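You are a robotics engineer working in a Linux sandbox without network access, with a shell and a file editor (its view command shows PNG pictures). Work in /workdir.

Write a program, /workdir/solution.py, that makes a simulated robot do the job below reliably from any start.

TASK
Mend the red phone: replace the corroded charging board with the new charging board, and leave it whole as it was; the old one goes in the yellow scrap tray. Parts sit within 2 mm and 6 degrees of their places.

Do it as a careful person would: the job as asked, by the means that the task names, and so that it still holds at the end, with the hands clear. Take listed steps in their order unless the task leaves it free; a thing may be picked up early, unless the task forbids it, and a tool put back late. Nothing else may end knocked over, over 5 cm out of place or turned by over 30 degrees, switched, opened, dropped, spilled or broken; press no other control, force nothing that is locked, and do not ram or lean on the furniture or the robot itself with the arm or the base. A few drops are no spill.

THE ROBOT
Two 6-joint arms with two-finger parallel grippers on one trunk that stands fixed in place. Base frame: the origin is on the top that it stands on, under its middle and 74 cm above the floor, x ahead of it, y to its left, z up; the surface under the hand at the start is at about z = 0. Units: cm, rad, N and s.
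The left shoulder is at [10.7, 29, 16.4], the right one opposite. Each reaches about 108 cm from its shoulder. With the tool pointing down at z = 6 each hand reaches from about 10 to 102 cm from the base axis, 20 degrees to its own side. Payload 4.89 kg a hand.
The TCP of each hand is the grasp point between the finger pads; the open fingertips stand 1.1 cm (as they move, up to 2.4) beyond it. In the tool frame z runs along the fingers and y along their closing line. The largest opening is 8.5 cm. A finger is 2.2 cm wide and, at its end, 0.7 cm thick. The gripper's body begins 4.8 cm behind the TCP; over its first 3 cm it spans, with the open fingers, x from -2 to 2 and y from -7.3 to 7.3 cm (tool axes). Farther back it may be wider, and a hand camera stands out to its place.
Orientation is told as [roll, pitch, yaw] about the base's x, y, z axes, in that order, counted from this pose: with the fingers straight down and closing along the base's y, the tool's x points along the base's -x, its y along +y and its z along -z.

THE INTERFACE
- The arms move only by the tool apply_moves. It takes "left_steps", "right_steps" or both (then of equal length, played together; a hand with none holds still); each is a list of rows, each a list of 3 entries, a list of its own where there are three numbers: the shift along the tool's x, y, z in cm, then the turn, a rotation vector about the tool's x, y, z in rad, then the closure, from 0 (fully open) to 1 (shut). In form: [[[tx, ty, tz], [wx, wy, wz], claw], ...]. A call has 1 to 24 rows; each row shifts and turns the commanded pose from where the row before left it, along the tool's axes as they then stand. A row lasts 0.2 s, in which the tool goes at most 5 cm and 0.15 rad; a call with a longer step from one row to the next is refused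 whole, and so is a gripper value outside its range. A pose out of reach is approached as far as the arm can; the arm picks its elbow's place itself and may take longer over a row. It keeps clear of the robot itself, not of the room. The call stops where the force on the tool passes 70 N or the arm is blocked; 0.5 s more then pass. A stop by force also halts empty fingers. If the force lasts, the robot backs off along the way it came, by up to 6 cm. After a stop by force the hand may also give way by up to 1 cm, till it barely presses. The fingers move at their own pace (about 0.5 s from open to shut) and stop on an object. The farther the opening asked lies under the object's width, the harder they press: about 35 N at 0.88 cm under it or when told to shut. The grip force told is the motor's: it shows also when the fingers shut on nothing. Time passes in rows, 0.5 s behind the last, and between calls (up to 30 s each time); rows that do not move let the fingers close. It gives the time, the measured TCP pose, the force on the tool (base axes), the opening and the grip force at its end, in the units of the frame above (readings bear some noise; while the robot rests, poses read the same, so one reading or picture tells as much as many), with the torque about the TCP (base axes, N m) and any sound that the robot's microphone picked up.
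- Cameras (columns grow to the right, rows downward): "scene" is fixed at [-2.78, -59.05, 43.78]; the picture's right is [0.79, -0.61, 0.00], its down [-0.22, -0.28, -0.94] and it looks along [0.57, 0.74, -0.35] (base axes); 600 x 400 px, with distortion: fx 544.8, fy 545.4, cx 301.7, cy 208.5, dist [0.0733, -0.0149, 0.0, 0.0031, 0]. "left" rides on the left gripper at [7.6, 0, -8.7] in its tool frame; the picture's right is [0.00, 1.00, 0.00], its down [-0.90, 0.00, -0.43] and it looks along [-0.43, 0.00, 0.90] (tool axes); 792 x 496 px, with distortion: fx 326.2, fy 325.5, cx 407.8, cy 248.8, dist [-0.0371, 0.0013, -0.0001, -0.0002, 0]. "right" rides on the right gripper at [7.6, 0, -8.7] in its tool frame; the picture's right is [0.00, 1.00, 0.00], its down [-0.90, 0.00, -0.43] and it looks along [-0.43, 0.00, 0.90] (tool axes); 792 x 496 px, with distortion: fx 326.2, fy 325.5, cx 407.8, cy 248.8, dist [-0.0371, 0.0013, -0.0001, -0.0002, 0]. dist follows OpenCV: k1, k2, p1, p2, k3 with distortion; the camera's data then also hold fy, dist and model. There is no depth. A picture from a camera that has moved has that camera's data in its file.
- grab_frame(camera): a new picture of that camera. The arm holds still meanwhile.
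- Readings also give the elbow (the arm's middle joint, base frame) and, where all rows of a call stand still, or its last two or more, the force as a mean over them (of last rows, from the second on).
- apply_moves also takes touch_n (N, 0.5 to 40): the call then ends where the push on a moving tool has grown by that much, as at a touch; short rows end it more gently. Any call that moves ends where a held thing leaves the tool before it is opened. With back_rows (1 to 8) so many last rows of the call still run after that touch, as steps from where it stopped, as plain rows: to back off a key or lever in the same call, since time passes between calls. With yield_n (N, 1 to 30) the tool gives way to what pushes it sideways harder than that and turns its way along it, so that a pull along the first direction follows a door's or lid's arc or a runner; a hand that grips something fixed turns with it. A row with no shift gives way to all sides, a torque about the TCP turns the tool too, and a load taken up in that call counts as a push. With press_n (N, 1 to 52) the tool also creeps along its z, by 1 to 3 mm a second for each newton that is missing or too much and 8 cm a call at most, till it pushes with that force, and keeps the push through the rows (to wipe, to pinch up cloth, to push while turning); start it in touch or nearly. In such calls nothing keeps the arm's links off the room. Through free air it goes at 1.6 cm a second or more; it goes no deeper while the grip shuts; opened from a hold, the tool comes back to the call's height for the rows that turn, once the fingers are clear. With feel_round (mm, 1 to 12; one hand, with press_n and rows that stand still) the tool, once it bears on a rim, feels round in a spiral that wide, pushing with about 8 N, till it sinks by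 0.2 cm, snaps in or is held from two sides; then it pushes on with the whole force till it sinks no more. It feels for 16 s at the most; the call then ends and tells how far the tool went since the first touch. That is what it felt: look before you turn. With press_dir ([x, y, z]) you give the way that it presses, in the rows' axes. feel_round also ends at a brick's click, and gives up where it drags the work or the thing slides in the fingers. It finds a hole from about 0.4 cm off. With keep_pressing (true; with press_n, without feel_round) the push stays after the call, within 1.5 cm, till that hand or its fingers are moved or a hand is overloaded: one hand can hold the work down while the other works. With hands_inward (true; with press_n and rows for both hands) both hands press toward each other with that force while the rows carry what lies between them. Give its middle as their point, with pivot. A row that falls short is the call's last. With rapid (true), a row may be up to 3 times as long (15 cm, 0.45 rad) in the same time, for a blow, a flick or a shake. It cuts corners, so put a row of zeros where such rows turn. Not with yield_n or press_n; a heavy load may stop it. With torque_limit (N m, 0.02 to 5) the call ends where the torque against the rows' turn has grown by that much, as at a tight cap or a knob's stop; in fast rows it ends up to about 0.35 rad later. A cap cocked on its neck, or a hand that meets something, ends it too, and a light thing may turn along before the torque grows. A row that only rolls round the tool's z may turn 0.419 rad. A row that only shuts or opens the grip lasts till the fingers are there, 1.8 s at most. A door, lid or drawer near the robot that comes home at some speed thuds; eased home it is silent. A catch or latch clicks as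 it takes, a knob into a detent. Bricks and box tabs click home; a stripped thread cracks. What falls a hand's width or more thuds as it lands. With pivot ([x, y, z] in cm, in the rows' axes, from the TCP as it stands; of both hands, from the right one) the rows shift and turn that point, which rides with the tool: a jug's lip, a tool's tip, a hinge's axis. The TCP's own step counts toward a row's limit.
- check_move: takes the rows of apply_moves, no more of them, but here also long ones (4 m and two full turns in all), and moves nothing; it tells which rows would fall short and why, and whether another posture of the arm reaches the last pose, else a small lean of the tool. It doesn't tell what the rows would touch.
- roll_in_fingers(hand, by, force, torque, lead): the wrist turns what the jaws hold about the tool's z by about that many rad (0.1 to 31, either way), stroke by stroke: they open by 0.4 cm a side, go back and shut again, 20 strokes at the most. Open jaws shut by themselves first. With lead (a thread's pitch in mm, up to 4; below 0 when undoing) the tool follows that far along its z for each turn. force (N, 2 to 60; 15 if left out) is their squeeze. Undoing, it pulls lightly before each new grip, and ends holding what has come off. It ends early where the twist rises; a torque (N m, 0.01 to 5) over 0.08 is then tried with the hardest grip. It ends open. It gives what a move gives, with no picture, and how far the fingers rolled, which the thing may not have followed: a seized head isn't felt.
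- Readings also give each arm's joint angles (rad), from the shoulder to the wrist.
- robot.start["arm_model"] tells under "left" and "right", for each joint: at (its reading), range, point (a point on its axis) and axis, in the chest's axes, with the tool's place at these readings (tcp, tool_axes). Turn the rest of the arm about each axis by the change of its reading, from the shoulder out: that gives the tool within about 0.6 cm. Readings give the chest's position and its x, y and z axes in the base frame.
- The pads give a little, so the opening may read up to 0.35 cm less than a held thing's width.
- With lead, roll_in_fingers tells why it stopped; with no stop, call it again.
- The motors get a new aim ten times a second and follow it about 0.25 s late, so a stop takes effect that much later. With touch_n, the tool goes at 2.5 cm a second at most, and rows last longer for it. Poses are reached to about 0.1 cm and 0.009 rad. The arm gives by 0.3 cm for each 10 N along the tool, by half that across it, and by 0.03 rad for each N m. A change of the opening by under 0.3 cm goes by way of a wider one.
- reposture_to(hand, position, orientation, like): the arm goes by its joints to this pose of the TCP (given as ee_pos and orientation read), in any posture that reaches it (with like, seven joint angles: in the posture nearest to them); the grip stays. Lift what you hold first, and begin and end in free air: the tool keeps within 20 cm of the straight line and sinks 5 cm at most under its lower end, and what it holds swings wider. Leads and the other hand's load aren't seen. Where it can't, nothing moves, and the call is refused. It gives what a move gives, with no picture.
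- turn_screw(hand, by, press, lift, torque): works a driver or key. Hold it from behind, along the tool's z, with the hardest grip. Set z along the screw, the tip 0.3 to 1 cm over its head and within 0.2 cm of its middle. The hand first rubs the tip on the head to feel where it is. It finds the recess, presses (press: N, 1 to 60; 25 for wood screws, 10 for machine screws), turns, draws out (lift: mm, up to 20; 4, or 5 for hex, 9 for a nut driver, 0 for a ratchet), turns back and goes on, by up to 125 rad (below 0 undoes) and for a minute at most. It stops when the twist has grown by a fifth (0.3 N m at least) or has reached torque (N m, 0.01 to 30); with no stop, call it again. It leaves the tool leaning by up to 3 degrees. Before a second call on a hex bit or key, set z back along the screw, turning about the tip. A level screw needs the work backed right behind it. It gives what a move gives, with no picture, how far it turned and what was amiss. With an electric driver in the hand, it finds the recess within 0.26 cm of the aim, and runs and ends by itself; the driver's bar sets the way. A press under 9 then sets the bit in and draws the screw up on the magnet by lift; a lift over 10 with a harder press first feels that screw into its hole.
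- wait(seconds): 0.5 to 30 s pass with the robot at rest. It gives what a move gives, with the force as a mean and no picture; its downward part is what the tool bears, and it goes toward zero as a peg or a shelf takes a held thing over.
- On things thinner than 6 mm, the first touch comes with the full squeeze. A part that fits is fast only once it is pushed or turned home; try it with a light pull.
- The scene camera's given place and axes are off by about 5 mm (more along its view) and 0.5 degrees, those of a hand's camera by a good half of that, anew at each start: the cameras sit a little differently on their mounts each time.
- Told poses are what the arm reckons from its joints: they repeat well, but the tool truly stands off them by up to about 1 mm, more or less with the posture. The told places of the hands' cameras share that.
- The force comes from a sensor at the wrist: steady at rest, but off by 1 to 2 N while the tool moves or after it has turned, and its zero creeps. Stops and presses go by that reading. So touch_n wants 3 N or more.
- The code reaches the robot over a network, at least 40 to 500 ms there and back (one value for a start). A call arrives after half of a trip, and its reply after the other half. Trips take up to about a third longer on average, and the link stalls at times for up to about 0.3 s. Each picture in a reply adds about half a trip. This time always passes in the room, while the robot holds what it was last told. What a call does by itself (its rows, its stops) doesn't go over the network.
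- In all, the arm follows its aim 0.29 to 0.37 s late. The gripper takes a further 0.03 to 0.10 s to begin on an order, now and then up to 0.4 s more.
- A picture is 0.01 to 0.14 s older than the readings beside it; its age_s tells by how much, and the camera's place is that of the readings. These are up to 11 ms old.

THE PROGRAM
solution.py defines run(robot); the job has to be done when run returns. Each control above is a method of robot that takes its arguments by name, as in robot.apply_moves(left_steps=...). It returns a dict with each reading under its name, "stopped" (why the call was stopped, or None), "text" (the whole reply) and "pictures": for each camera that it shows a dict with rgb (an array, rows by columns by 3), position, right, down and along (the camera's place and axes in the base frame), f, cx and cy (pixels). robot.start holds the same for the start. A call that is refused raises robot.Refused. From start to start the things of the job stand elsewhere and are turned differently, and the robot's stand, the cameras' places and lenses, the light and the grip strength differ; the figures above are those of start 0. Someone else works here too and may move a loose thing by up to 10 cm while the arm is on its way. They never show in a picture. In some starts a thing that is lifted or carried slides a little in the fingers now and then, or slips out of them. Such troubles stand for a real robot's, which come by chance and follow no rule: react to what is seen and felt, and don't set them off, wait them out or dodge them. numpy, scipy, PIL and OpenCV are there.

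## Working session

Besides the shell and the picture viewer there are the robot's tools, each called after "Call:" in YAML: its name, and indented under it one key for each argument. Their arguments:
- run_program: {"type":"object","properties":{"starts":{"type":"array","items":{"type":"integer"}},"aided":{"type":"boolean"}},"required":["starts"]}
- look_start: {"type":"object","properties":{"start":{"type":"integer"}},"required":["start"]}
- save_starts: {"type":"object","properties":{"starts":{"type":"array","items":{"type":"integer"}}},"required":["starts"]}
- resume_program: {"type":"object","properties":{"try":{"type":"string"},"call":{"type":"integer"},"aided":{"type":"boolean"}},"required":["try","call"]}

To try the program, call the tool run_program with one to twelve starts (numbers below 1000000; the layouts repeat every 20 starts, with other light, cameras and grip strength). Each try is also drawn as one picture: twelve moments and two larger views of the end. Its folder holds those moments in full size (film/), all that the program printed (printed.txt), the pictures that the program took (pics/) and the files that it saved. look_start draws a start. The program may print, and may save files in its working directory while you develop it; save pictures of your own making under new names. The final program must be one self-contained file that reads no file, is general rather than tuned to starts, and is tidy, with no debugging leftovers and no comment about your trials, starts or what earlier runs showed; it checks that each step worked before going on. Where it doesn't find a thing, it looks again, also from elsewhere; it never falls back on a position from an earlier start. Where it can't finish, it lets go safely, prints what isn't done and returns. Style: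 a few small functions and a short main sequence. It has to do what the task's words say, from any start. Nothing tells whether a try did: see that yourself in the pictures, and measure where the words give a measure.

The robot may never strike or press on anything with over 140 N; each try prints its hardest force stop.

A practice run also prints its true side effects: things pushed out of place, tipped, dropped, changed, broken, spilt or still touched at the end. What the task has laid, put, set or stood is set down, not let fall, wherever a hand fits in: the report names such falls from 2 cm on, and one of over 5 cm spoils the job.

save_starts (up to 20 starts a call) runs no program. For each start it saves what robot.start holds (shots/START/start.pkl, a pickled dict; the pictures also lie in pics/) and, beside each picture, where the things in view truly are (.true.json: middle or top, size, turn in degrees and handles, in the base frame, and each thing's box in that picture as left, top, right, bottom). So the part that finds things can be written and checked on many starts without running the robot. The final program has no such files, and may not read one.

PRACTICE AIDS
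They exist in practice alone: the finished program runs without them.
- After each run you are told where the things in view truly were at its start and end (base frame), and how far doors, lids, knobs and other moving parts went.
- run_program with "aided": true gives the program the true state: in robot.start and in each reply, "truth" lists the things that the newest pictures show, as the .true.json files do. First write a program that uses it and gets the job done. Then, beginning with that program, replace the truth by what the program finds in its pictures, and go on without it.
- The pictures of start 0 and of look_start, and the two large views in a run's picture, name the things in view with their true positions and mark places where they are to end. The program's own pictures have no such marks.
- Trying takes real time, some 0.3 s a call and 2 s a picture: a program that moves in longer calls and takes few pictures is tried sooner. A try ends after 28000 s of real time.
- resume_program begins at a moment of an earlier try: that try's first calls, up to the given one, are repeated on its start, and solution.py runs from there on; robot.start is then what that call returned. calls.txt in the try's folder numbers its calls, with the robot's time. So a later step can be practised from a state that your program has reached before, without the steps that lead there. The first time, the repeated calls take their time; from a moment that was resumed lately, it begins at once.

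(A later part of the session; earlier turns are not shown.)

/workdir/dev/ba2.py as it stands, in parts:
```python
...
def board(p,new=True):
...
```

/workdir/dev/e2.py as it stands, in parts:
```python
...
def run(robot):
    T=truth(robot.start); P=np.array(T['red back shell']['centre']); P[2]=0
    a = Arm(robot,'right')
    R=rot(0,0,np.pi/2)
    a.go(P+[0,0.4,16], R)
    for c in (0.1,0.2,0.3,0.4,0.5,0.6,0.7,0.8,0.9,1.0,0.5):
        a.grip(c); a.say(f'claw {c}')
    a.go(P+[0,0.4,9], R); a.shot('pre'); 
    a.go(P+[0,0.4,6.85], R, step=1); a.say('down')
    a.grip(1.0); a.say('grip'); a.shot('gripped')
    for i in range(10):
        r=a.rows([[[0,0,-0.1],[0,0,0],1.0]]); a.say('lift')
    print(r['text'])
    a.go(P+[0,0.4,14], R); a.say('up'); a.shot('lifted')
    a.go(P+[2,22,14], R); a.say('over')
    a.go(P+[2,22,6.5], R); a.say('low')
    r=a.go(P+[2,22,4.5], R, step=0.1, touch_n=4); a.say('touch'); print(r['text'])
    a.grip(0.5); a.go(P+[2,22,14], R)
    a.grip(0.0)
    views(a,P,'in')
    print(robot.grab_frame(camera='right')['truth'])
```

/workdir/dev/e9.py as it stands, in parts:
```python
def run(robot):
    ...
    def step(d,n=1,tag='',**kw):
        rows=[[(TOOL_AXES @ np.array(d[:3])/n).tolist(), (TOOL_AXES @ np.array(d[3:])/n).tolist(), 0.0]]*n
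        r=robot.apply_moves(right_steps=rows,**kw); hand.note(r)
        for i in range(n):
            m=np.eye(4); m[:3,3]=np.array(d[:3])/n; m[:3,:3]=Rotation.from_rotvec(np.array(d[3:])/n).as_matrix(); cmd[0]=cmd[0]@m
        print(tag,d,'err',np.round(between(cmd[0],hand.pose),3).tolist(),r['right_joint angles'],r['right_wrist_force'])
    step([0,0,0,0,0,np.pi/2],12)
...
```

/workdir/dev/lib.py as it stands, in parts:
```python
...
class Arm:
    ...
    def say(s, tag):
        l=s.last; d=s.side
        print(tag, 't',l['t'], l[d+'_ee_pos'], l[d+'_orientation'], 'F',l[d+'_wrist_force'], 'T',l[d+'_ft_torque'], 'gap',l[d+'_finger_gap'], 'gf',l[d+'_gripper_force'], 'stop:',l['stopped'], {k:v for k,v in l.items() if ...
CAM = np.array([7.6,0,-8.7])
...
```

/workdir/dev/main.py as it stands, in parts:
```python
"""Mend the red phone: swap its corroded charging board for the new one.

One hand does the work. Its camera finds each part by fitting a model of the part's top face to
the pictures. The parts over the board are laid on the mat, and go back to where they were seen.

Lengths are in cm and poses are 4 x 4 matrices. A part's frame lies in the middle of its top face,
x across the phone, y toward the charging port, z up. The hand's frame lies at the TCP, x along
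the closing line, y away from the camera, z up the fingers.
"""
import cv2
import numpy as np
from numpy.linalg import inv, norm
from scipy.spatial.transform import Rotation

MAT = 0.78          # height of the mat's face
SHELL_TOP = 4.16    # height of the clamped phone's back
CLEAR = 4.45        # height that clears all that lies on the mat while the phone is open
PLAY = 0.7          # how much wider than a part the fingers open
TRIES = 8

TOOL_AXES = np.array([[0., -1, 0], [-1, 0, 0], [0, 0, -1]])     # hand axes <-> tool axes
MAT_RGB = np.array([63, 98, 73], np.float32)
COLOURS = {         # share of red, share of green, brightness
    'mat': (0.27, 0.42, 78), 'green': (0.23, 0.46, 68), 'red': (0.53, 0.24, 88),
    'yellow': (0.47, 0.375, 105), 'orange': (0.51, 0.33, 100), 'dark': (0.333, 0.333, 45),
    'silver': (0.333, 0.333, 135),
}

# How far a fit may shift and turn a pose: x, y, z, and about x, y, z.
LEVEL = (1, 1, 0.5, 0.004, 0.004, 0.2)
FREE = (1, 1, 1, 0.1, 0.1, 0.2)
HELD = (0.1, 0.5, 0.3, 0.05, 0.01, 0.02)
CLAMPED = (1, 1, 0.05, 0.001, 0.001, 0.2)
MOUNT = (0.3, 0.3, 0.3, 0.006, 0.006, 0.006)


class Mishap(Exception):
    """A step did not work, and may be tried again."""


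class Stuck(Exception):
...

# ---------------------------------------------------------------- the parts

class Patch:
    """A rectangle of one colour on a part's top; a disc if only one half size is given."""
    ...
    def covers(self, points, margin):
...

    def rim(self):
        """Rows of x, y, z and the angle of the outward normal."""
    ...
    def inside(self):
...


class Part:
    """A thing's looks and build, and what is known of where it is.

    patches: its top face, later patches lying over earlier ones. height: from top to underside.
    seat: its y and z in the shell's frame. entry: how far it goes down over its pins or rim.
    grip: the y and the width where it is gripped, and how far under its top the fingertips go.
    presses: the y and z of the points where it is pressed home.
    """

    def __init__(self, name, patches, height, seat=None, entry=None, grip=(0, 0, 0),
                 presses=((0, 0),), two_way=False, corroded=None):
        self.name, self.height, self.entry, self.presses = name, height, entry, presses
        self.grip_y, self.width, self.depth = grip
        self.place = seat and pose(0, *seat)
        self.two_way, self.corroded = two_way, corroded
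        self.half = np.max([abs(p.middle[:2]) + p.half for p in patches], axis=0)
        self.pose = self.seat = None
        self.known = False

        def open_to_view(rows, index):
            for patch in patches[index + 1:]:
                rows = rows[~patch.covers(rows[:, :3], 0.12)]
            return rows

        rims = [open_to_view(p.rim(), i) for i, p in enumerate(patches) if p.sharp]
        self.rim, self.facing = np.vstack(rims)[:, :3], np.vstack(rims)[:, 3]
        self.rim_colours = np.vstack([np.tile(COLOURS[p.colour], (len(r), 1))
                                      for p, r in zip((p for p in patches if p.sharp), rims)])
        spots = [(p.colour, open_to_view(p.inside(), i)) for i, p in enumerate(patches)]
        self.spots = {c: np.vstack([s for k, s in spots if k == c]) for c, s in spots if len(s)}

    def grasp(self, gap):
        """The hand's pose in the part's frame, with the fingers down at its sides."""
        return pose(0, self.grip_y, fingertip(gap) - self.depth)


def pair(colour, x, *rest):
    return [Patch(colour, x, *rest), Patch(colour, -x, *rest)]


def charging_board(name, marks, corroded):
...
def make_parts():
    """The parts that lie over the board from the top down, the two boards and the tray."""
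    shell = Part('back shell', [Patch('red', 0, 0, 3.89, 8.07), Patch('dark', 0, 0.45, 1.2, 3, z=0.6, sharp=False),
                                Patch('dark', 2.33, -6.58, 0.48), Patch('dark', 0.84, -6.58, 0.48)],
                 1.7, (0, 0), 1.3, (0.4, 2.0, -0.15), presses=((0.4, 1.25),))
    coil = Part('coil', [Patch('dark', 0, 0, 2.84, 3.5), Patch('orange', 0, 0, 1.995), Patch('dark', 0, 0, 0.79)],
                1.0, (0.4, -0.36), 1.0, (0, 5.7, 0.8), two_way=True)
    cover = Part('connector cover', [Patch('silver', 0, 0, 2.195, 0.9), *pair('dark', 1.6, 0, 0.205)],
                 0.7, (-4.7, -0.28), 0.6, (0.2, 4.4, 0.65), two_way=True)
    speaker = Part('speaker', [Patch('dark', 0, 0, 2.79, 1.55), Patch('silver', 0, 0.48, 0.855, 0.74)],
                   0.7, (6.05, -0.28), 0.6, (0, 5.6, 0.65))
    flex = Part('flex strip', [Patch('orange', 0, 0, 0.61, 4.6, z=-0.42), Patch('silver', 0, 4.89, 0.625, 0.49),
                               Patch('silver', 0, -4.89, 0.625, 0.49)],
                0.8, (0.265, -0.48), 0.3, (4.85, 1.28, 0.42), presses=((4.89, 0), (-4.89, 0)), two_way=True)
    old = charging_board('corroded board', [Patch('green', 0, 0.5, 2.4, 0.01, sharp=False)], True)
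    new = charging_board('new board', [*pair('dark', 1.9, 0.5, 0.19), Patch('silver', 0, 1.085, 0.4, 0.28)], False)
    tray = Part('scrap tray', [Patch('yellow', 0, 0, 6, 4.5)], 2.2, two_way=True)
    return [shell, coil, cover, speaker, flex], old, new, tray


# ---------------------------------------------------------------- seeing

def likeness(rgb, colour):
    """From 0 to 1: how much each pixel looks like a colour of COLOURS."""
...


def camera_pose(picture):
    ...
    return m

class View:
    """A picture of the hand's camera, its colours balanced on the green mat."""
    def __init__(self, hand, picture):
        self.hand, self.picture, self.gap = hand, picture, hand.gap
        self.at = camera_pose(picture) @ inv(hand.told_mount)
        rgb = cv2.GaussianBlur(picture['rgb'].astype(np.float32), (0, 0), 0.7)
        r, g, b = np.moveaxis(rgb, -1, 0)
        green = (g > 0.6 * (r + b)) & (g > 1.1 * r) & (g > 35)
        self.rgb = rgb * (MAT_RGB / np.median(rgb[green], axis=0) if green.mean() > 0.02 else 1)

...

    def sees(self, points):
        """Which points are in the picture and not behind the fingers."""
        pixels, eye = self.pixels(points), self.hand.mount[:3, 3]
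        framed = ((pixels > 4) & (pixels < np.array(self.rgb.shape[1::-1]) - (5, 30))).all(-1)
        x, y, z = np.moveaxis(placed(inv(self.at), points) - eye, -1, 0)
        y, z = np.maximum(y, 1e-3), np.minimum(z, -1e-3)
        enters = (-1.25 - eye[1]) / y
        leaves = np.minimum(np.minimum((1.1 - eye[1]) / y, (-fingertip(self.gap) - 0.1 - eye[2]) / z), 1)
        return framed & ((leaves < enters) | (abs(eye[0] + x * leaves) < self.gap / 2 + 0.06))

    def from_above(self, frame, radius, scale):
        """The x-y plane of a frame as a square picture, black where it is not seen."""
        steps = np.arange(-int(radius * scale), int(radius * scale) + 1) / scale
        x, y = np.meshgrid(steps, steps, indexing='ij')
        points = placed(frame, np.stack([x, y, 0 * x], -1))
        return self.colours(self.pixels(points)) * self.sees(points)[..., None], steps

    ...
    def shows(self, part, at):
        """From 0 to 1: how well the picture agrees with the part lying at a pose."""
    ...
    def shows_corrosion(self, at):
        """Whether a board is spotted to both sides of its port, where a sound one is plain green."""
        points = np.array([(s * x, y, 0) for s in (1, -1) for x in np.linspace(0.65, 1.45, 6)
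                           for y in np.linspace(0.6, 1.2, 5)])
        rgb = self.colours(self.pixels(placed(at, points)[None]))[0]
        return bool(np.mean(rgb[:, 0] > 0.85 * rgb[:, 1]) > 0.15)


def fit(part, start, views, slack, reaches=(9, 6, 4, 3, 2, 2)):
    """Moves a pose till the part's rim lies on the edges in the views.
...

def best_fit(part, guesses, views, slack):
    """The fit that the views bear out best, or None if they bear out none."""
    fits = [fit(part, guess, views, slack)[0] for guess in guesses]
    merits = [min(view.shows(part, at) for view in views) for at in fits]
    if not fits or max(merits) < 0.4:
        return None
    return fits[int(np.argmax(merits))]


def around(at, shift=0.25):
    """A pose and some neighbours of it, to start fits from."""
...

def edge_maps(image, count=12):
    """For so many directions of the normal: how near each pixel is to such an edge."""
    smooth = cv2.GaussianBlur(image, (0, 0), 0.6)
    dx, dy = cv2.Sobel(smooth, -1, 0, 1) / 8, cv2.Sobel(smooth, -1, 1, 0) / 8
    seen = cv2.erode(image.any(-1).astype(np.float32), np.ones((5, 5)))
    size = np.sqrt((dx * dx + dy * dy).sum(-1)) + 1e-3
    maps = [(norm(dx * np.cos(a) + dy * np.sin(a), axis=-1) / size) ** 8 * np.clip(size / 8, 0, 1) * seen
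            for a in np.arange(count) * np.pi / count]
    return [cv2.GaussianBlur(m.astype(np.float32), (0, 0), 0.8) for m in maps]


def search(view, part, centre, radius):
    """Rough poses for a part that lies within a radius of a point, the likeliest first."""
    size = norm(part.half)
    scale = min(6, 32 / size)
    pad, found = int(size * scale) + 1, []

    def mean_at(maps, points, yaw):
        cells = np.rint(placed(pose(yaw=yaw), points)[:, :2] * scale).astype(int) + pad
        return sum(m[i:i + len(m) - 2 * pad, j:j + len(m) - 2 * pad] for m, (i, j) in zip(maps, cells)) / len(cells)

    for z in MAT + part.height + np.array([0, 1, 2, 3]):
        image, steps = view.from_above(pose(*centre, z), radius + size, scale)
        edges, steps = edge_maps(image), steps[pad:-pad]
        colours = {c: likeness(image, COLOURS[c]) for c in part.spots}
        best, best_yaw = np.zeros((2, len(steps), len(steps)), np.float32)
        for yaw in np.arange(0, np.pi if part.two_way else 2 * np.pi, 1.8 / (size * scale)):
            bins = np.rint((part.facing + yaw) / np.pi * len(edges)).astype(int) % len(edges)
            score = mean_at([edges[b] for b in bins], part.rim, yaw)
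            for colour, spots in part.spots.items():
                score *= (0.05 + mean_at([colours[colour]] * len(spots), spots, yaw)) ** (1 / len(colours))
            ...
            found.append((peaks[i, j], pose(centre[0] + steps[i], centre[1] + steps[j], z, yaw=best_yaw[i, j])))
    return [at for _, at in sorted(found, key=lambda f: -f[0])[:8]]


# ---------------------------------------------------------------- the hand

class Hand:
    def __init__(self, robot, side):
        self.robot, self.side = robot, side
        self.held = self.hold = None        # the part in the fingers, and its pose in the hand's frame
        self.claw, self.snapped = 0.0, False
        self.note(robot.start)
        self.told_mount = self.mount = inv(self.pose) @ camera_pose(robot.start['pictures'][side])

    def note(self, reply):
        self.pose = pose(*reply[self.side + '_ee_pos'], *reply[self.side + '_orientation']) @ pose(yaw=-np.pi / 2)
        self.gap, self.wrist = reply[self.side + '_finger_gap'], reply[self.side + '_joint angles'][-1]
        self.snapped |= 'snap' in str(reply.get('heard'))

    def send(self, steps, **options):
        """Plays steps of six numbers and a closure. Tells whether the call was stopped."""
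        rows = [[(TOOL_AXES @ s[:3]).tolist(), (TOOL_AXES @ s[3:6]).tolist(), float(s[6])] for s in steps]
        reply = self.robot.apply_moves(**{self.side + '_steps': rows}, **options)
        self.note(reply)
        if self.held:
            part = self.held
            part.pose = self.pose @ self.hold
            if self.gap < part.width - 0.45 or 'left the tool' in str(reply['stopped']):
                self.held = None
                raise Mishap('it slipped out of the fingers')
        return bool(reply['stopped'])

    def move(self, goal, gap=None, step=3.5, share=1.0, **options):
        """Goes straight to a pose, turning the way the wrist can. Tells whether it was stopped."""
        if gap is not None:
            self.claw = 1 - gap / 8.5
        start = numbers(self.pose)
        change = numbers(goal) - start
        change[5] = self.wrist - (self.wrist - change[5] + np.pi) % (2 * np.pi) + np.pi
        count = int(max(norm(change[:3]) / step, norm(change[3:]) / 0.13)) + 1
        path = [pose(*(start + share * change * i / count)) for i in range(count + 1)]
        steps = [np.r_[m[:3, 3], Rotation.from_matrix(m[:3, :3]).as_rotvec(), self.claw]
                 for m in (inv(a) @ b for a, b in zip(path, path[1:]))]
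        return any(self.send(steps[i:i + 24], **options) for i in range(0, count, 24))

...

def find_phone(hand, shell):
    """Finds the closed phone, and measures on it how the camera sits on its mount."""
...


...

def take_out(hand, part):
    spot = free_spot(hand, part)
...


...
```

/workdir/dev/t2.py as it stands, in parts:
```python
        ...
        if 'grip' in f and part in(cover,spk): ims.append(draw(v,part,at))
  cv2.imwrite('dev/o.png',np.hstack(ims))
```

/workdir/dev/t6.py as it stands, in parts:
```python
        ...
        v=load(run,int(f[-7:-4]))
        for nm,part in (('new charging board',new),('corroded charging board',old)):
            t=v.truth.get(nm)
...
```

```bash
cd /workdir && python3 - <<'E'
s=open('dev/main_v1.py').read()
head='''"""Mend the red phone: swap its corroded charging board for the new one.

One hand does the work. Its camera finds each part by fitting a model of the part's top face to
the pictures. The parts over the board are laid on the mat, and go back to where they were seen.

Lengths are in cm and poses are 4 x 4 matrices. A part's frame lies in the middle of its top face,
x across the phone, y toward the charging port, z up. The hand's frame lies at the TCP, x along
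the closing line, y away from the camera, z up the fingers.
"""
import re
from contextlib import suppress

import cv2
import numpy as np
from numpy.linalg import inv, norm
from scipy.spatial.transform import Rotation

MAT = 0.78          # height of the mat's face
CLEAR = 4.4         # height that clears all that lies on the mat while the phone is open
PLAY = 0.7          # how much wider than a part the fingers open
LEAN = 0.4          # how far the hand may lean to grip a part that lies aslant
SLOP = np.array([0.07, 0.07, 0.07, 0.008, 0.008, 0.008])        # how far off its aim the free hand may rest
BENCH = np.array([(22, -36), (46, 48)])                         # the corners of the area that is searched
TRIES = 8

TOOL_AXES = np.array([[0., -1, 0], [-1, 0, 0], [0, 0, -1]])     # hand axes <-> tool axes
CORNERS = np.array([(1, 1, 1), (1, -1, 1), (-1, 1, 1), (-1, -1, 1)])
MAT_RGB = np.array([63, 98, 73], np.float32)
COLOURS = {         # share of red, share of green, brightness
    'mat': (0.27, 0.42, 78), 'green': (0.23, 0.46, 68), 'red': (0.53, 0.24, 88),
    'yellow': (0.47, 0.375, 105), 'orange': (0.51, 0.33, 100), 'dark': (0.333, 0.333, 45),
    'silver': (0.333, 0.333, 135),
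}

# How far a fit may shift and turn a pose: x, y, z, and about x, y, z.
FREE = (1, 1, 1, 0.1, 0.1, 0.2)
LEVEL = (1, 1, 0.5, 0.004, 0.004, 0.2)
SLIDING = (1, 1, 1e-4, 1e-5, 1e-5, 0.2)
HELD = (0.1, 0.5, 0.3, 0.05, 0.01, 0.02)
MOUNT = (0.3, 0.3, 0.3, 0.006, 0.006, 0.006)


class Mishap(Exception):
    """A step did not work, and may be tried again."""


class Stuck(Exception):
    """The job cannot be finished."""


# ---------------------------------------------------------------- poses

def pose(x=0.0, y=0.0, z=0.0, roll=0.0, pitch=0.0, yaw=0.0):
    m = np.eye(4)
    m[:3, :3] = Rotation.from_euler('xyz', [roll, pitch, yaw]).as_matrix()
    m[:3, 3] = x, y, z
    return m


def numbers(m):
    return np.r_[m[:3, 3], Rotation.from_matrix(m[:3, :3]).as_euler('xyz')]


def between(a, b):
    """Pose b as seen from pose a, in six numbers."""
    return numbers(inv(a) @ b)


def tilt(m):
    return np.arccos(min(m[2, 2], 1))


def upright(m, lean=0.0):
    """A pose turned about its origin till it leans by no more than an angle."""
    axis, turned = np.cross(m[:3, 2], (0, 0, 1)), m.copy()
    back = Rotation.from_rotvec(max(tilt(m) - lean, 0) * axis / (norm(axis) + 1e-12))
    turned[:3, :3] = back.as_matrix() @ m[:3, :3]
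    return turned


def raised(m, dz):
    return pose(z=dz) @ m


def placed(m, points):
    return np.asarray(points) @ m[:3, :3].T + m[:3, 3]


def fingertip(gap):
    """How far the fingertips stand beyond the TCP at an opening."""
    return np.sqrt(5.749 ** 2 - (gap / 2 - 0.55) ** 2) - 3.3


'''
patch=s[s.index('# ---------------------------------------------------------------- the parts'):s.index('class Part:')]
parts='''class Part:
    """A thing's looks and build, and what is known of where it is.

    patches: its top face, later patches lying over earlier ones. height: from top to underside.
    seat: its y and z in the holder's frame. entry: how far it goes down over its pins or rim.
    grips: the y, turn and width of the grip for fitting it, and of one for when that is blocked.
    depth: how far under its top the fingertips go. presses: the y and z where it is pressed home.
    """

    def __init__(self, name, patches, height, seat=None, entry=None, grips=(), depth=None,
                 presses=((0, 0),), two_way=False, corroded=None):
        self.name, self.height, self.entry, self.grips, self.depth = name, height, entry, grips, depth
        self.presses, self.two_way, self.corroded = presses, two_way, corroded
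        self.place = seat and pose(0, *seat)
        self.half = np.max([abs(p.middle[:2]) + p.half for p in patches], axis=0)
        self.pose, self.known, self.missed_grips = None, False, 0

        def open_to_view(rows, index):
            for patch in patches[index + 1:]:
                rows = rows[~patch.covers(rows[:, :3], 0.12)]
            return rows

        rims = [(p.colour, open_to_view(p.rim(), i)) for i, p in enumerate(patches) if p.sharp]
        rows = np.vstack([r for _, r in rims])
        self.rim, self.facing = rows[:, :3], rows[:, 3]
        self.rim_colours = np.vstack([np.tile(COLOURS[c], (len(r), 1)) for c, r in rims])
        spots = [(p.colour, open_to_view(p.inside(), i)) for i, p in enumerate(patches) if p.colour]
        self.spots = {c: np.vstack([s for k, s in spots if k == c]) for c, s in spots if len(s)}

    def fingertips(self, choice=0):
        """Where the fingertips go for a grip, in the part's frame, and the width there."""
        y, turn, width = self.grips[choice % 2]
        return pose(0, y, -self.depth, yaw=turn + np.pi * (choice // 2)), width

    def best_grip(self):
        """The grip whose closing line lies more nearly level; after a missed grip, the next one."""
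        usual, other = (abs((self.pose @ self.fingertips(i)[0])[2, 0]) for i in (0, 1))
        return int(usual > other + 0.15) + self.missed_grips


def pair(colour, x, *rest):
    return [Patch(colour, x, *rest), Patch(colour, -x, *rest)]


def charging_board(name, marks, corroded):
    patches = [Patch('green', 0, 0, 2.6, 1.4), Patch('dark', 0, -0.9, 0.475, 0.28),
               *pair('yellow', 1.7, -0.745, 0.312, 0.365), *marks]
    return Part(name, patches, 0.4, (6.1, 1.39), 1.0, ((0, 0, 5.2), (0, -np.pi / 2, 2.8)), 0.38, corroded=corroded)


def make_parts():
    """The phone's holder, the parts that lie over the board from the top down, the boards and the tray."""
    across = -np.pi / 2
    holder = Part('phone holder', [Patch('silver', 0, 0, 5.78, 10.97), Patch(None, 0, 0, 4.4, 10, sharp=False),
                                   *pair('silver', 5.2, 0, 0.3, 10, 0, False)], 1.0, two_way=True)
    shell = Part('back shell', [Patch('red', 0, 0, 3.89, 8.07), Patch('dark', 0, 0.45, 1.2, 3, z=0.6, sharp=False),
                                Patch('dark', 2.33, -6.58, 0.48), Patch('dark', 0.84, -6.58, 0.48)],
                 1.65, (0, 2.32), 1.3, ((0.4, 0, 2.0), (0.4, across, 6.0)), -0.15, presses=((0.4, 1.25),))
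    coil = Part('coil', [Patch('dark', 0, 0, 2.84, 3.5), Patch('orange', 0, 0, 1.995), Patch('dark', 0, 0, 0.79)],
                1.0, (0.4, 1.96), 1.0, ((0, 0, 5.7), (0, across, 7.0)), 0.8, two_way=True)
    cover = Part('connector cover', [Patch('silver', 0, 0, 2.195, 0.9), *pair('dark', 1.6, 0, 0.205)],
                 0.7, (-4.7, 2.07), 0.6, ((0.2, 0, 4.4), (0, across, 1.8)), 0.6, two_way=True)
    speaker = Part('speaker', [Patch('dark', 0, 0, 2.79, 1.55), Patch('silver', 0, 0.48, 0.855, 0.74)],
                   0.7, (6.05, 2.03), 0.6, ((0, 0, 5.6), (0, across, 3.1)), 0.6)
    flex = Part('flex strip', [Patch('orange', 0, 0, 0.61, 4.6, z=-0.42), Patch('silver', 0, 4.89, 0.625, 0.49),
                               Patch('silver', 0, -4.89, 0.625, 0.49)],
                0.8, (0.265, 1.85), 0.3, ((4.85, 0, 1.28), (-4.85, 0, 1.28)), 0.42,
                presses=((4.89, 0), (-4.89, 0)), two_way=True)
    old = charging_board('corroded board', [Patch(None, 0, 0.5, 2.4, 0.01, sharp=False)], True)
    new = charging_board('new board', [*pair('dark', 1.9, 0.5, 0.19), Patch('silver', 0, 1.085, 0.4, 0.28)], False)
    tray = Part('scrap tray', [Patch('yellow', 0, 0, 6, 4.5)], 2.2, two_way=True)
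    return holder, [shell, coil, cover, speaker, flex], old, new, tray


'''
see=s[s.index('# ---------------------------------------------------------------- seeing'):s.index('# ---------------------------------------------------------------- the hand')]
see=see.replace('''        self.hand, self.picture, self.gap = hand, picture, hand.gap
        self.at = camera_pose(picture) @ inv(hand.told_mount)
''','''        self.hand, self.picture = hand, picture
        self.at, self.gap, self.held, self.hold = hand.pose, hand.gap, hand.held, hand.hold
''')
a=see.index('    def sees(self, points):'); b=see.index('    def from_above')
see=see[:a]+'''    def sees(self, points):
        """Which points are in the picture, and neither behind the fingers nor under what they hold."""
        pixels, eye = self.pixels(points), self.hand.mount[:3, 3]
        framed = ((pixels > 4) & (pixels < np.array(self.rgb.shape[1::-1]) - (5, 30))).all(-1)
        x, y, z = np.moveaxis(placed(inv(self.at), points) - eye, -1, 0)
        y, z = np.maximum(y, 1e-3), np.minimum(z, -1e-3)
        enters = (-1.25 - eye[1]) / y
        leaves = np.minimum(np.minimum((1.1 - eye[1]) / y, (-fingertip(self.gap) - 0.1 - eye[2]) / z), 1)
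        seen = framed & ((leaves < enters) | (abs(eye[0] + x * leaves) < self.gap / 2 - 0.1))
        if self.held:
            eye, points = placed(inv(self.hold), eye), placed(inv(self.at @ self.hold), points)
            crossing = eye + (points - eye) * eye[2] / (eye[2] - points[..., 2:])
            seen &= (points[..., 2] > -2) | (abs(crossing[..., :2]) > self.held.half + 0.3).any(-1)
        return seen

'''+see[b:]
see=see.replace("        return bool(np.mean(rgb[:, 0] > 0.85 * rgb[:, 1]) > 0.15)","        return bool(np.mean(rgb[:, 0] > 0.86 * rgb[:, 1]) > 0.5)")
see=see.replace("def best_fit(part, guesses, views, slack):","def best_fit(part, guesses, views, slack, least=0.4):").replace("max(merits) < 0.4:","max(merits) < least:")
see=see.replace('''def edge_maps(''','''def aslant(at):
    """Some tilted neighbours of a pose, to start fits from."""
    return [at @ pose(0, 0, 0, *(0.45 * s * e)) for e in np.eye(2) for s in (1, -1)]


def edge_maps(''')
see=see.replace('''    return [at for _, at in sorted(found, key=lambda f: -f[0])[:8]]''','''    level = [at for _, at in sorted(found, key=lambda f: -f[0])[:8]]
    return level + [at for best in level[:3] for at in aslant(best)]''')
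rest='''# ---------------------------------------------------------------- the hand

class Hand:
    def __init__(self, robot, side):
        self.robot, self.side = robot, side
        self.held = self.hold = None        # the part in the fingers, and its pose in the hand's frame
        self.claw, self.width, self.snapped = 0.0, 0.0, False
        self.note(robot.start, resting=True)
        self.mount = inv(self.pose) @ camera_pose(robot.start['pictures'][side])

    def note(self, reply, resting=False):
        """Takes in a reply's readings and sounds. Tells whether the call was stopped."""
        self.pose = pose(*reply[self.side + '_ee_pos'], *reply[self.side + '_orientation']) @ pose(yaw=-np.pi / 2)
        self.gap, self.wrist = reply[self.side + '_finger_gap'], reply[self.side + '_joint angles'][-1]
        stopped = reply.get('stopped') or ''
        if stopped or resting:
            self.aim = self.pose
        for sound in re.findall('snap|pop', str(reply.get('heard'))):
            self.snapped = sound == 'snap'
        if self.held:
            self.held.pose = self.pose @ self.hold
            if self.gap < self.width - 0.7 or 'left the tool' in stopped:
                self.held = None
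                raise Mishap('it slipped out of the fingers')
        return bool(stopped)

    def send(self, path, **options):
        """Plays a list of poses, each with a closure. Tells whether the call was stopped."""
        rows = []
        for goal, claw in path:
            step, self.aim, self.claw = inv(self.aim) @ goal, goal, claw
            turn = Rotation.from_matrix(step[:3, :3]).as_rotvec()
            rows.append([(TOOL_AXES @ step[:3, 3]).tolist(), (TOOL_AXES @ turn).tolist(), float(claw)])
        return self.note(self.robot.apply_moves(**{self.side + '_steps': rows}, **options), 'press_n' in options)

    def move(self, goal, gap=None, step=3.5, **options):
        """Goes straight to a pose, making a large turn the way the wrist can. Tells whether it was stopped."""
        start, claw = numbers(self.aim), self.claw if gap is None else 1 - gap / 8.5
        change = numbers(goal) - start
        change[5] = (change[5] + np.pi) % (2 * np.pi) - np.pi
        if abs(change[5]) > 0.5 and abs(self.wrist - change[5]) > np.pi:
            change[5] -= np.copysign(2 * np.pi, change[5])
        count = int(max(norm(change[:3]) / step, norm(change[3:]) / 0.13)) + 1
        path = [(pose(*(start + change * (i + 1) / count)), claw) for i in range(count)]
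        return any(self.send(path[i:i + 24], **options) for i in range(0, count, 24))

    def go(self, goal, gap=None, step=3.5):
        """A move through free air."""
        stopped = self.move(goal, gap, step)
        self.aim = self.pose @ pose(*np.clip(between(self.pose, self.aim), -SLOP, SLOP))
        if stopped or norm(between(self.pose, goal)[:3]) > 1.5:
            raise Mishap('the arm did not get there')

    def settle(self, goal):
        """Goes to a pose as closely as the motors can."""
        for _ in range(3):
            self.go(goal, step=1.5)
            off = between(self.pose, goal)
            if abs(off[:2]).max() < 0.06 and norm(off[3:]) < 0.02:
                return
            self.aim = self.aim @ pose(*(-0.5 * off[:2]))
        if norm(off[:3]) > 0.2 or norm(off[3:]) > 0.05:
            raise Mishap('the arm cannot take up that pose')

    def feel_down(self, goal, beyond, force):
        """Creeps to a pose and a little beyond, till it touches. Tells how far above the pose it ends."""
        self.move(goal @ pose(z=-beyond), step=0.11, touch_n=force)
        return between(goal, self.pose)[2]

    def press(self, force):
        self.send([(self.aim, self.claw)] * 4, press_n=force)

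    def fingers(self, *gaps):
        self.send([(self.aim, 1 - gap / 8.5) for gap in gaps])

    def at_height(self, at, height, gap=None):
        """A pose shifted up or down till the lowest of the fingertips and what they hold is at a height."""
        gap = self.gap if gap is None else gap
        corners = CORNERS * (gap / 2 + 0.7, 1.1, -fingertip(gap))
        if self.held:
            corners = np.vstack([corners, placed(self.hold, CORNERS * (*self.held.half, -self.held.height))])
        return raised(at, height - placed(at, corners)[:, 2].min())

    def rise(self):
        """Goes straight up till it clears the things on the mat."""
        goal = self.at_height(self.aim, CLEAR if self.held else CLEAR + 1.5)
        if goal[2, 3] > self.aim[2, 3] + 0.15:
            self.go(goal, step=0.5 if self.held else 1.2)

    def grip(self, part, width):
        self.fingers(width + 0.3, width - 0.1, width - 1.0)
        if abs(self.gap - width) > 0.6:
            self.fingers(width + PLAY)
            raise Mishap('the fingers did not close on it')
        self.held, self.hold, self.width = part, inv(self.pose) @ part.pose, width

    def release(self):
        self.held = None
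        self.fingers(self.width + PLAY)
        self.rise()

    def look(self):
        self.note(self.robot.wait(seconds=0.5))
        return View(self, self.robot.grab_frame(camera=self.side)['pictures'][self.side])

    def stand_over(self, point, height, yaw, back):
        """Brings the camera to a height over the mat, behind a point by a share of that height."""
        eye = pose(*point, MAT + height, yaw=yaw) @ pose(y=-back * height)
        self.go(eye @ pose(*-self.mount[:3, 3]), gap=8.5, step=4.5)


# ---------------------------------------------------------------- finding

def lookouts(centre):
    """Points and turns to search from: first at a point, then all over the bench."""
    xs, ys = np.linspace(*BENCH[:, 0], 5)[1::2], np.linspace(*BENCH[:, 1], 6)
    grid = sorted(((x, y) for x in xs for y in ys), key=lambda p: norm(centre - p))
    return [(p, yaw) for points in ([centre], grid[:4], grid[4:]) for yaw in (0, -np.pi / 2) for p in points]


def sight(hand, part, point, yaw):
    """Searches one wide view for a part. Gives its pose and two close views that bear it out, or None."""
    hand.stand_over(np.clip(point, *BENCH), 28, yaw, 0.35)
    view = hand.look()
    rough = best_fit(part, search(view, part, point, 20), [view], FREE)
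    if rough is None:
        return None
    views = []
    for back in (0.45, 0.05):
        hand.stand_over(np.clip(rough[:2, 3], *BENCH), 17 + 0.6 * norm(part.half), yaw, back)
        views.append(hand.look())
    exact = best_fit(part, [rough] + aslant(rough) + search(views[1], part, rough[:2, 3], 2), views, FREE)
    return None if exact is None else (exact, views)


def locate(hand, part):
    """Searches for a part, from where it was last thought to be outward. Gives close views of it."""
    for point, yaw in lookouts(part.pose[:2, 3]):
        found = None
        with suppress(Mishap):
            found = sight(hand, part, point, yaw)
        if found:
            at, views = found
            if part.two_way and at[:3, 0] @ part.pose[:3, 0] < 0:
                at = at @ pose(yaw=np.pi)
            part.pose, part.known = upright(at) if tilt(at) < 0.06 else at, True
            return views
    raise Stuck(f'the {part.name} is nowhere to be seen')


def find(hand, part):
    """A part's pose, searched for if it is not known."""
    if not part.known:
        locate(hand, part)
    return part.pose


def confirm(hand, part, slack=LEVEL, least=0.4):
    """Measures anew a part that should be close to where it is thought to be. Gives the view."""
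    view = hand.look()
    found = best_fit(part, around(part.pose), [view], slack, least)
    part.known = found is not None
    if not part.known:
        raise Mishap(f'the {part.name} is not where it was expected')
    part.pose = found
    return view


# ---------------------------------------------------------------- handling

def pick(hand, part):
    """Grips a part by its sides and lifts it clear. Gives the pose in which it lay."""
    tips, width = part.fingertips(part.best_grip())
    gap = width + PLAY

    def grasp():
        return upright(part.pose @ tips, LEAN) @ pose(z=fingertip(gap))

    hand.go(hand.at_height(grasp(), max(CLEAR + 0.3, part.pose[2, 3] + 1.2), gap), gap)
    confirm(hand, part)
    goal, part.known = grasp(), False
    part.missed_grips += 1
    hand.settle(goal @ pose(z=max(part.depth, 0) + 0.3 + 2 * tilt(part.pose)))
    short = hand.feel_down(goal, 0.2, 4)
    if short > max(part.depth - 0.25, 0.15):
        raise Mishap('the fingers came down on something')
    hand.move(goal @ pose(z=max(short, -0.05) + 0.07 + fingertip(width) - fingertip(gap)))
    confirm(hand, part)
    lay, part.known = part.pose, False
    hand.grip(part, width)
    part.missed_grips = 0
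    hand.rise()
    return lay


def carry(hand, target):
    """Takes the held part to above a pose, as low as clears everything."""
    hand.go(hand.at_height(target @ inv(hand.hold), CLEAR), step=3)


def set_down(hand, spot):
    """Lowers the held part till it touches the surface at a spot, lets go and looks how it lies."""
    part, goal = hand.held, hand.at_height(spot @ inv(hand.hold), spot[2, 3])
    if not hand.move(raised(goal, 0.5), step=0.5, touch_n=5):
        hand.move(raised(goal, -1), step=0.12, touch_n=4)
    hand.release()
    part.pose = spot @ pose(z=part.height)
    confirm(hand, part)


def measure_hold(hand):
    """Looks how the held part lies in the fingers, and whether it can be fitted like that."""
    part, view = hand.held, hand.look()
    slid = [pose(0, y, z, roll) for y in (0, -0.3, 0.3) for z in (0, -0.25) for roll in (0, -0.1, 0.1)]
    found = best_fit(part, [view.at @ s @ hand.hold for s in slid], [view], HELD)
    if found is None:
        raise Mishap('it is not seen in the fingers as it was taken')
    hand.hold = inv(view.at) @ found
    _, y, z, *turn = between(part.fingertips()[0], inv(hand.hold) @ pose(z=-fingertip(hand.gap)))
    if abs(y) > 0.5 or norm(turn) > 0.15 or z - 1.1 * abs(turn[0]) < -0.6 * part.entry:
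        raise Mishap('it lies askew in the fingers')


def lower_into(hand, seat):
    """Lowers the held part over its pins, trying a little to each side where it stands on them."""
    part, hand.snapped = hand.held, False
    for x, y in ((0, 0), (0, -0.11), (0, 0.11), (0.11, 0), (-0.11, 0)):
        measure_hold(hand)
        goal = seat @ pose(x, y) @ inv(hand.hold)
        hand.settle(raised(goal, part.entry + 0.3))
        short = hand.feel_down(goal, 0.4, 6)
        if short < -0.3:
            raise Mishap('its seat is not there')
        if short < 0.6 * part.entry:
            return hand.snapped or hand.press(12)
        hand.rise()
    raise Mishap('it does not go into its seat')


def press_home(hand, part):
    """Presses on a part with the shut fingertips."""
    for y, z in part.presses:
        goal = part.pose @ pose(0, y, z + fingertip(0))
        hand.go(hand.at_height(goal, max(CLEAR, goal[2, 3] - 1.2), 0), gap=0)
        hand.go(raised(goal, 0.6), step=1)
        hand.feel_down(goal, 0.3, 5)
        hand.press(14)
        hand.rise()


def check_seat(hand, part):
    """Sees that a part lies flat in its seat; all but the board must have been heard to snap in."""
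    seat = part.pose
    hand.go(hand.at_height(seat @ part.fingertips()[0], seat[2, 3] + 3, 8.5), gap=8.5)
    confirm(hand, part, FREE)
    off = abs(between(seat, part.pose))
    part.known = norm(off[:2]) < 0.35 and off[2] + off[3:5] @ part.half[::-1] < 0.4
    if not part.known or not (hand.snapped or part.corroded is False):
        raise Mishap('it does not sit home')


# ---------------------------------------------------------------- the job

class Job:
    def __init__(self, hand):
        self.hand, self.overview = hand, None
        self.holder, self.stack, self.old, self.new, self.tray = make_parts()

    def steps(self):
        return ([(self.find_phone, self.stack[0]), (self.look_for, self.new), (self.look_for, self.tray)]
                + [(self.take_out, part) for part in self.stack] + [(self.scrap, self.old)]
                + [(self.put_in, part) for part in [self.new] + self.stack[::-1]] + [(self.check_tray, self.old)])

    def persist(self, step, part):
        """Does a step; after a mishap, lays down what the hand holds and does it again."""
        for _ in range(TRIES):
            try:
                self.hand.rise()
                if self.hand.held:
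                    self.park()
                return step(part)
            except Mishap as mishap:
                print(f'{part.name}: {mishap}')
        raise Stuck(f'the {part.name} gave trouble {TRIES} times')

    def find_phone(self, shell):
        """Finds the closed phone, and measures on it how the camera sits on its mount."""
        hand, shell.pose = self.hand, pose(*BENCH.mean(0))
        views = locate(hand, shell)
        phone = upright(shell.pose)
        phone[2, 3] = MAT + self.holder.height + shell.place[2, 3]
        for spot in (pose(0, 0, 6, yaw=-1.5), pose(0, 1, 7, roll=0.3), pose(0, 1, 6, yaw=0.9), pose(0, 2, 5)):
            hand.go(phone @ spot)
            views.append(hand.look())
        for reaches in ((12, 8), (6, 4), (3, 2), (2,)):
            phone, tweak = fit(shell, phone, views, SLIDING + MOUNT, reaches)
            hand.mount = hand.mount @ tweak
        if min(view.shows(shell, phone) for view in views) < 0.4:
            raise Mishap('the views of the phone do not agree')
        self.holder.pose, self.holder.known, shell.pose = phone @ inv(shell.place), True, None

    def look_for(self, part):
        part.pose = pose(BENCH[:, 0].mean(), self.holder.pose[1, 3] - 25, yaw=-1)
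        locate(self.hand, part)

    def survey(self):
        """Measures the holder, which slides easily, from a height that also shows the mat round it."""
        at = upright(find(self.hand, self.holder))
        at[2, 3] = MAT + self.holder.height
        self.holder.pose = at
        self.hand.stand_over(at[:2, 3], 30, numbers(at)[5], 0.25)
        self.overview = confirm(self.hand, self.holder, SLIDING, 0.7)

    def lift(self, part):
        """Picks a part up. If it has not been touched before, its seat is noted."""
        self.survey()
        if part.pose is None:
            part.pose = self.holder.pose @ part.place
            part.place = upright(inv(self.holder.pose) @ pick(self.hand, part))
        else:
            find(self.hand, part)
            pick(self.hand, part)

    def park(self):
        """Lays the held part on the nearest spot of bare mat with room for it and the fingers."""
        part, scale, mat = self.hand.held, 3, raised(self.holder.pose, -self.holder.height)
        image, steps = self.overview.from_above(mat, 36, scale)
        bare = (likeness(cv2.medianBlur(image, 3), COLOURS['mat']) > 0.4).astype(np.uint8)
        room = np.maximum(part.half + 1.0, (part.grips[0][2] / 2 + 1.6, 0))
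        free = cv2.erode(bare, np.ones(2 * np.rint(room * scale).astype(int) + 1), borderValue=0)
        if not free.any():
            raise Stuck(f'there is no room on the mat for the {part.name}')
        spots = steps[np.argwhere(free)]
        spot = mat @ pose(*spots[norm(spots - between(mat, part.pose)[:2], axis=1).argmin()])
        carry(self.hand, spot)
        set_down(self.hand, spot)

    def take_out(self, part):
        if part.pose is None or tilt(find(self.hand, part)) > 0.06 or part.pose[2, 3] > MAT + part.height + 0.35:
            self.lift(part)
            self.park()

    def in_tray(self, board):
        off = between(find(self.hand, self.tray), find(self.hand, board))
        return (abs(off[:2]) < self.tray.half - 1).all() and off[2] < -0.9 and tilt(board.pose) < 0.25

    def scrap(self, board):
        if board.pose is not None and self.in_tray(board):
            return
        find(self.hand, self.tray)
        self.lift(board)
        carry(self.hand, upright(self.tray.pose))
        confirm(self.hand, self.tray)
        set_down(self.hand, upright(self.tray.pose) @ pose(z=-1.8))
        if not self.in_tray(board):
            raise Mishap('it does not lie in the tray')

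    def put_in(self, part):
        self.lift(part)
        speaker = self.stack[3]
        seat = self.holder.pose @ (speaker.place @ pose(0, 0.05, -0.64) if part is self.new else part.place)
        carry(self.hand, seat)
        lower_into(self.hand, seat)
        self.hand.release()
        part.pose = seat
        if len(part.presses) > 1 or not self.hand.snapped:
            press_home(self.hand, part)
        check_seat(self.hand, part)

    def check_tray(self, board):
        self.tray.known = board.known = False
        self.scrap(board)


def let_go(hand):
    """Sets down what the hand still holds, right where it is, and takes the hand clear."""
    with suppress(Mishap):
        if hand.held:
            hand.move(hand.at_height(hand.aim, -0.3), step=0.2, touch_n=4)
            hand.release()
    hand.move(raised(hand.aim, 25 - hand.aim[2, 3]))


def run(robot):
    hand, idle = Hand(robot, 'right'), Hand(robot, 'left')
    idle.move(raised(idle.pose, 42 - idle.pose[2, 3]), step=4.5)
    idle.move(pose(36, 60, 45, yaw=-np.pi / 2), step=4.5)
    job = Job(hand)
    steps = job.steps()
    try:
        while steps:
            job.persist(*steps[0])
            del steps[0]
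    except (Stuck, robot.Refused) as trouble:
        print(f'Stopped: {trouble}. Not done:')
        for step, part in steps:
            print(f'  {step.__name__.replace("_", " ")} ({part.name})')
    let_go(hand)
'''
open('dev/main.py','w').write(head+patch+parts+see+rest)
E
cat > dev/dbg.py <<'E'


# ================= practice logging (not part of the program)
import pickle as _pk, time as _tm, sys as _sys
np.set_printoptions(precision=3, suppress=True, linewidth=200)
_S = {'n': 0, 't': 0, 'truth': {}}
_TN = {'back shell': 'red back shell', 'coil': 'grey charging coil', 'connector cover': 'silver connector cover', 'speaker': 'black speaker module', 'flex strip': 'brown flex strip', 'corroded board': 'corroded charging board', 'new board': 'new charging board', 'scrap tray': 'yellow scrap tray', 'phone holder': 'clamped phone'}
_LOG = open('log.txt', 'w', buffering=1)
def _log(*a): print(*a, file=_LOG)
_print = print
def print(*a, file=None):
    _print(*a, file=file)
    if file is None: _print('!!', *a, file=_LOG)
def _who(k=2):
    f = _sys._getframe(k); out = []
    while f and f.f_code.co_name != 'persist' and len(out) < 7:
        n = f.f_code.co_name
        if not n.startswith(('<', '_')) and n not in ('send', 'move', 'run', 'look', 'lift', 'find', 'stand_over'): out.append(n)
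        f = f.f_back
    return '/'.join(out[::-1])
class _Robot:
    def __init__(s, r): s.r, s.start, s.Refused, s.k = r, r.start, r.Refused, 0
    def apply_moves(s, **kw):
        r = s.r.apply_moves(**kw); s.k += 1; d = 'left' if 'left_steps' in kw else 'right'; _S['t'] = r['t']
        _log(f"  #{s.k} {r['t']:.1f} {_who()} n={len(kw[d+'_steps'])}", r[d+'_ee_pos'], r[d+'_orientation'], 'F', r[d+'_wrist_force'], 'gap', r[d+'_finger_gap'], r[d+'_gripper_force'], r.get('heard') or '', (r['stopped'] or '').replace('the force on the tool changed by as much as', 'TOUCH')[:90].split('TOUCH')[0] + ('TOUCH' if 'changed by' in (r['stopped'] or '') else ''))
        return r
    def wait(s, **kw):
        r = s.r.wait(**kw); s.k += 1
        if r.get('heard') or r.get('stopped'): _log(f'  #{s.k} wait', r.get('heard'), r.get('stopped'))
        return r
    def grab_frame(s, **kw):
        r = s.r.grab_frame(**kw); s.k += 1; _S['truth'] = {t['name']: t for t in r.get('truth', [])}
        return r
_look = Hand.look
def _look2(self):
    v = _look(self); _S['n'] += 1; v.n = _S['n']
    p = dict(v.picture); p['rgb'] = cv2.imencode('.png', p['rgb'])[1]
    _pk.dump({'pic': p, 'gap': v.gap, 'mount': self.mount, 'at': v.at, 'held': v.held and v.held.name, 'hold': v.hold, 'who': _who(), 'truth': _S['truth']}, open(f'v{v.n:03d}.pkl', 'wb'))
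    return v
Hand.look = _look2
_best = best_fit
def best_fit(part, guesses, views, slack, least=0.4):
    t0 = _tm.time(); at = _best(part, guesses, views, slack, least); t = _S['truth'].get(_TN.get(part.name))
    _pk.dump({'part': part.name, 'guesses': guesses, 'views': [v.n for v in views], 'slack': slack, 'at': at, 'who': _who(), 'mount': views[0].hand.mount}, open(f'f{views[-1].n:03d}.pkl', 'wb'))
    _log(f' FIT v{views[-1].n} {part.name} {_who()}', *(['NONE'] if at is None else (numbers(at), [round(float(v.shows(part, at)), 2) for v in views], 'hand', between(views[-1].at, at)[:4])), *(('TRUE', t['centre'], t['yaw'], t['tilt']) if t else ()), f'{_tm.time()-t0:.1f}s')
    return at
_persist = Job.persist
def _persist2(self, step, part):
    _log(f"== {step.__name__} {part.name} t={_S['t']}")
    r = _persist(self, step, part)
    if step.__name__ == 'find_phone': _log('MOUNT', numbers(self.hand.mount), 'holder', numbers(self.holder.pose))
    if step.__name__ in ('take_out', 'scrap'): _log('PLACE', part.name, numbers(part.place))
    return r
Job.persist = _persist2
_feel = Hand.feel_down
def _feel2(self, goal, beyond, force):
    a = between(goal, self.pose); r = _feel(self, goal, beyond, force); _log('   FEEL from', a, 'to', between(goal, self.pose)[:3]); return r
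Hand.feel_down = _feel2
_run = run
def run(robot):
    _run(_Robot(robot)); print('END t', _S['t'])
E
cat > dev/t3.py <<'E'
import sys,pickle,time,types,glob,os; sys.path.insert(0,'dev')
from main import *
np.set_printoptions(precision=3, suppress=True, linewidth=200)
holder,stack,old,new,tray=make_parts(); parts={p.name:p for p in stack+[holder,old,new,tray]}
def load(run,n,mount=None):
    d=pickle.load(open(f'runs/{run}/v{n:03d}.pkl','rb')); p=dict(d['pic']); p['rgb']=cv2.imdecode(p['rgb'],1)
    at=d['at'] if 'at' in d else camera_pose(p)@inv(d['told'])
    h=types.SimpleNamespace(gap=d['gap'],pose=at,mount=d['mount'] if mount is None else mount,held=parts.get(d.get('held')),hold=d.get('hold'))
    v=View(h,p); v.who=d['who']; v.truth=d['truth']; v.n=n
    return v
def show(v): return np.ascontiguousarray((255*np.clip(v.rgb/255.,0,1)**0.66).astype(np.uint8)[:,:,::-1])
def sheet(items,cols=2,name='dev/o.png',scale=1.0):
    ims=[]
    for run,n in items:
        v=load(run,n); im=show(v)
        f=f'runs/{run}/f{n:03d}.pkl'
        if os.path.exists(f):
            d=pickle.load(open(f,'rb'))
            if d['at'] is not None and d['part'] in parts:
                for p in v.pixels(placed(d['at'],parts[d['part']].rim)): cv2.circle(im,tuple(np.rint(p).astype(int).tolist()),0,(255,0,255),-1)
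        im=np.ascontiguousarray(im[::-1,::-1]); cv2.putText(im,f'{run} v{n}',(5,20),0,0.6,(0,255,255),2); ims.append(cv2.resize(im,None,fx=scale,fy=scale,interpolation=cv2.INTER_AREA))
    while len(ims)%cols: ims.append(0*ims[0])
    cv2.imwrite(name,np.vstack([np.hstack(ims[i:i+cols]) for i in range(0,len(ims),cols)]))
E
python3 - <<'E'
import sys; sys.path.insert(0,'dev')
from t3 import *
for run,n,part,c in (('011_start1',28,new,(33,-14)),('011_start1',29,new,(33,-14)),('011_start1',20,holder,(30,12)),('011_start2',14,holder,(35,12)),('011_start2',23,tray,(35,-5)),('011_start2',28,old,(40,-8)),('011_start2',29,new,(35,-8))):
    v=load(run,n); t=time.time(); at=best_fit(part,search(v,part,c,20),[v],FREE)
    print(run,n,part.name,None if at is None else (numbers(at),v.shows(part,at)),time.time()-t)
print({k:len(v) for k,v in old.spots.items()},{k:len(v) for k,v in holder.spots.items()}, lookouts(np.array([34,6.])))
E
cat dev/main.py dev/dbg.py > solution.py
```

```text
011_start1 28 new board None 1.5040066242218018
011_start1 29 new board (array([ 22.751, -14.472,   1.86 ,   0.004,   0.014,   0.003]), np.float64(0.48673457310725815)) 1.3612239360809326
011_start1 20 phone holder (array([33.57 ,  8.578,  1.835,  0.003, -0.002,  3.134]), np.float64(0.9667723896145228)) 0.5856127738952637
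011_start2 14 phone holder (array([38.919, 18.505,  1.851,  0.001,  0.   ,  0.003]), np.float64(0.9862529131103293)) 0.446134090423584
011_start2 23 scrap tray (array([ 43.795, -11.093,   3.47 ,  -0.068,   0.329,   1.548]), np.float64(0.7645862585700822)) 1.0404250621795654
011_start2 28 corroded board (array([ 44.076, -11.615,   1.459,   0.001,  -0.004,  -1.572]), np.float64(0.5935091477571728)) 1.6427631378173828
011_start2 29 new board (array([27.986, -4.511,  2.179,  0.01 , -0.037,  0.006]), np.float64(0.5559975770772112)) 1.9629051685333252
{'green': 12, 'dark': 1, 'yellow': 2} {'silver': 10} [(array([34.,  6.]), 0), (array([34.,  6.]), -1.5707963267948966), ((np.float64(28.0), np.float64(-2.3999999999999986)), 0), ((np.float64(40.0), np.float64(-2.3999999999999986)), 0), ((np.float64(28.0), np.float64(14.400000000000006)), 0), ((np.float64(40.0), np.float64(14.400000000000006)), 0), ((np.float64(28.0), np.float64(-2.3999999999999986)), -1.5707963267948966), ((np.float64(40.0), np.float64(-2.3999999999999986)), -1.5707963267948966), ((np.float64(28.0), np.float64(14.400000000000006)), -1.5707963267948966), ((np.float64(40.0), np.float64(14.400000000000006)), -1.5707963267948966), ((np.float64(28.0), np.float64(-19.2)), 0), ((np.float64(40.0), np.float64(-19.2)), 0), ((np.float64(28.0), np.float64(31.200000000000003)), 0), ((np.float64(40.0), np.float64(31.200000000000003)), 0), ((np.float64(28.0), np.float64(-36.0)), 0), ((np.float64(28.0), np.float64(48.0)), 0), ((np.float64(40.0), np.float64(-36.0)), 0), ((np.float64(40.0), np.float64(48.0)), 0), ((np.float64(28.0), np.float64(-19.2)), -1.5707963267948966), ((np.float64(40.0), np.float64(-19.2)), -1.5707963267948966), ((np.float64(28.0), np.float64(31.200000000000003)), -1.5707963267948966), ((np.float64(40.0), np.float64(31.200000000000003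)), -1.5707963267948966), ((np.float64(28.0), np.float64(-36.0)), -1.5707963267948966), ((np.float64(28.0), np.float64(48.0)), -1.5707963267948966), ((np.float64(40.0), np.float64(-36.0)), -1.5707963267948966), ((np.float64(40.0), np.float64(48.0)), -1.5707963267948966)]
```

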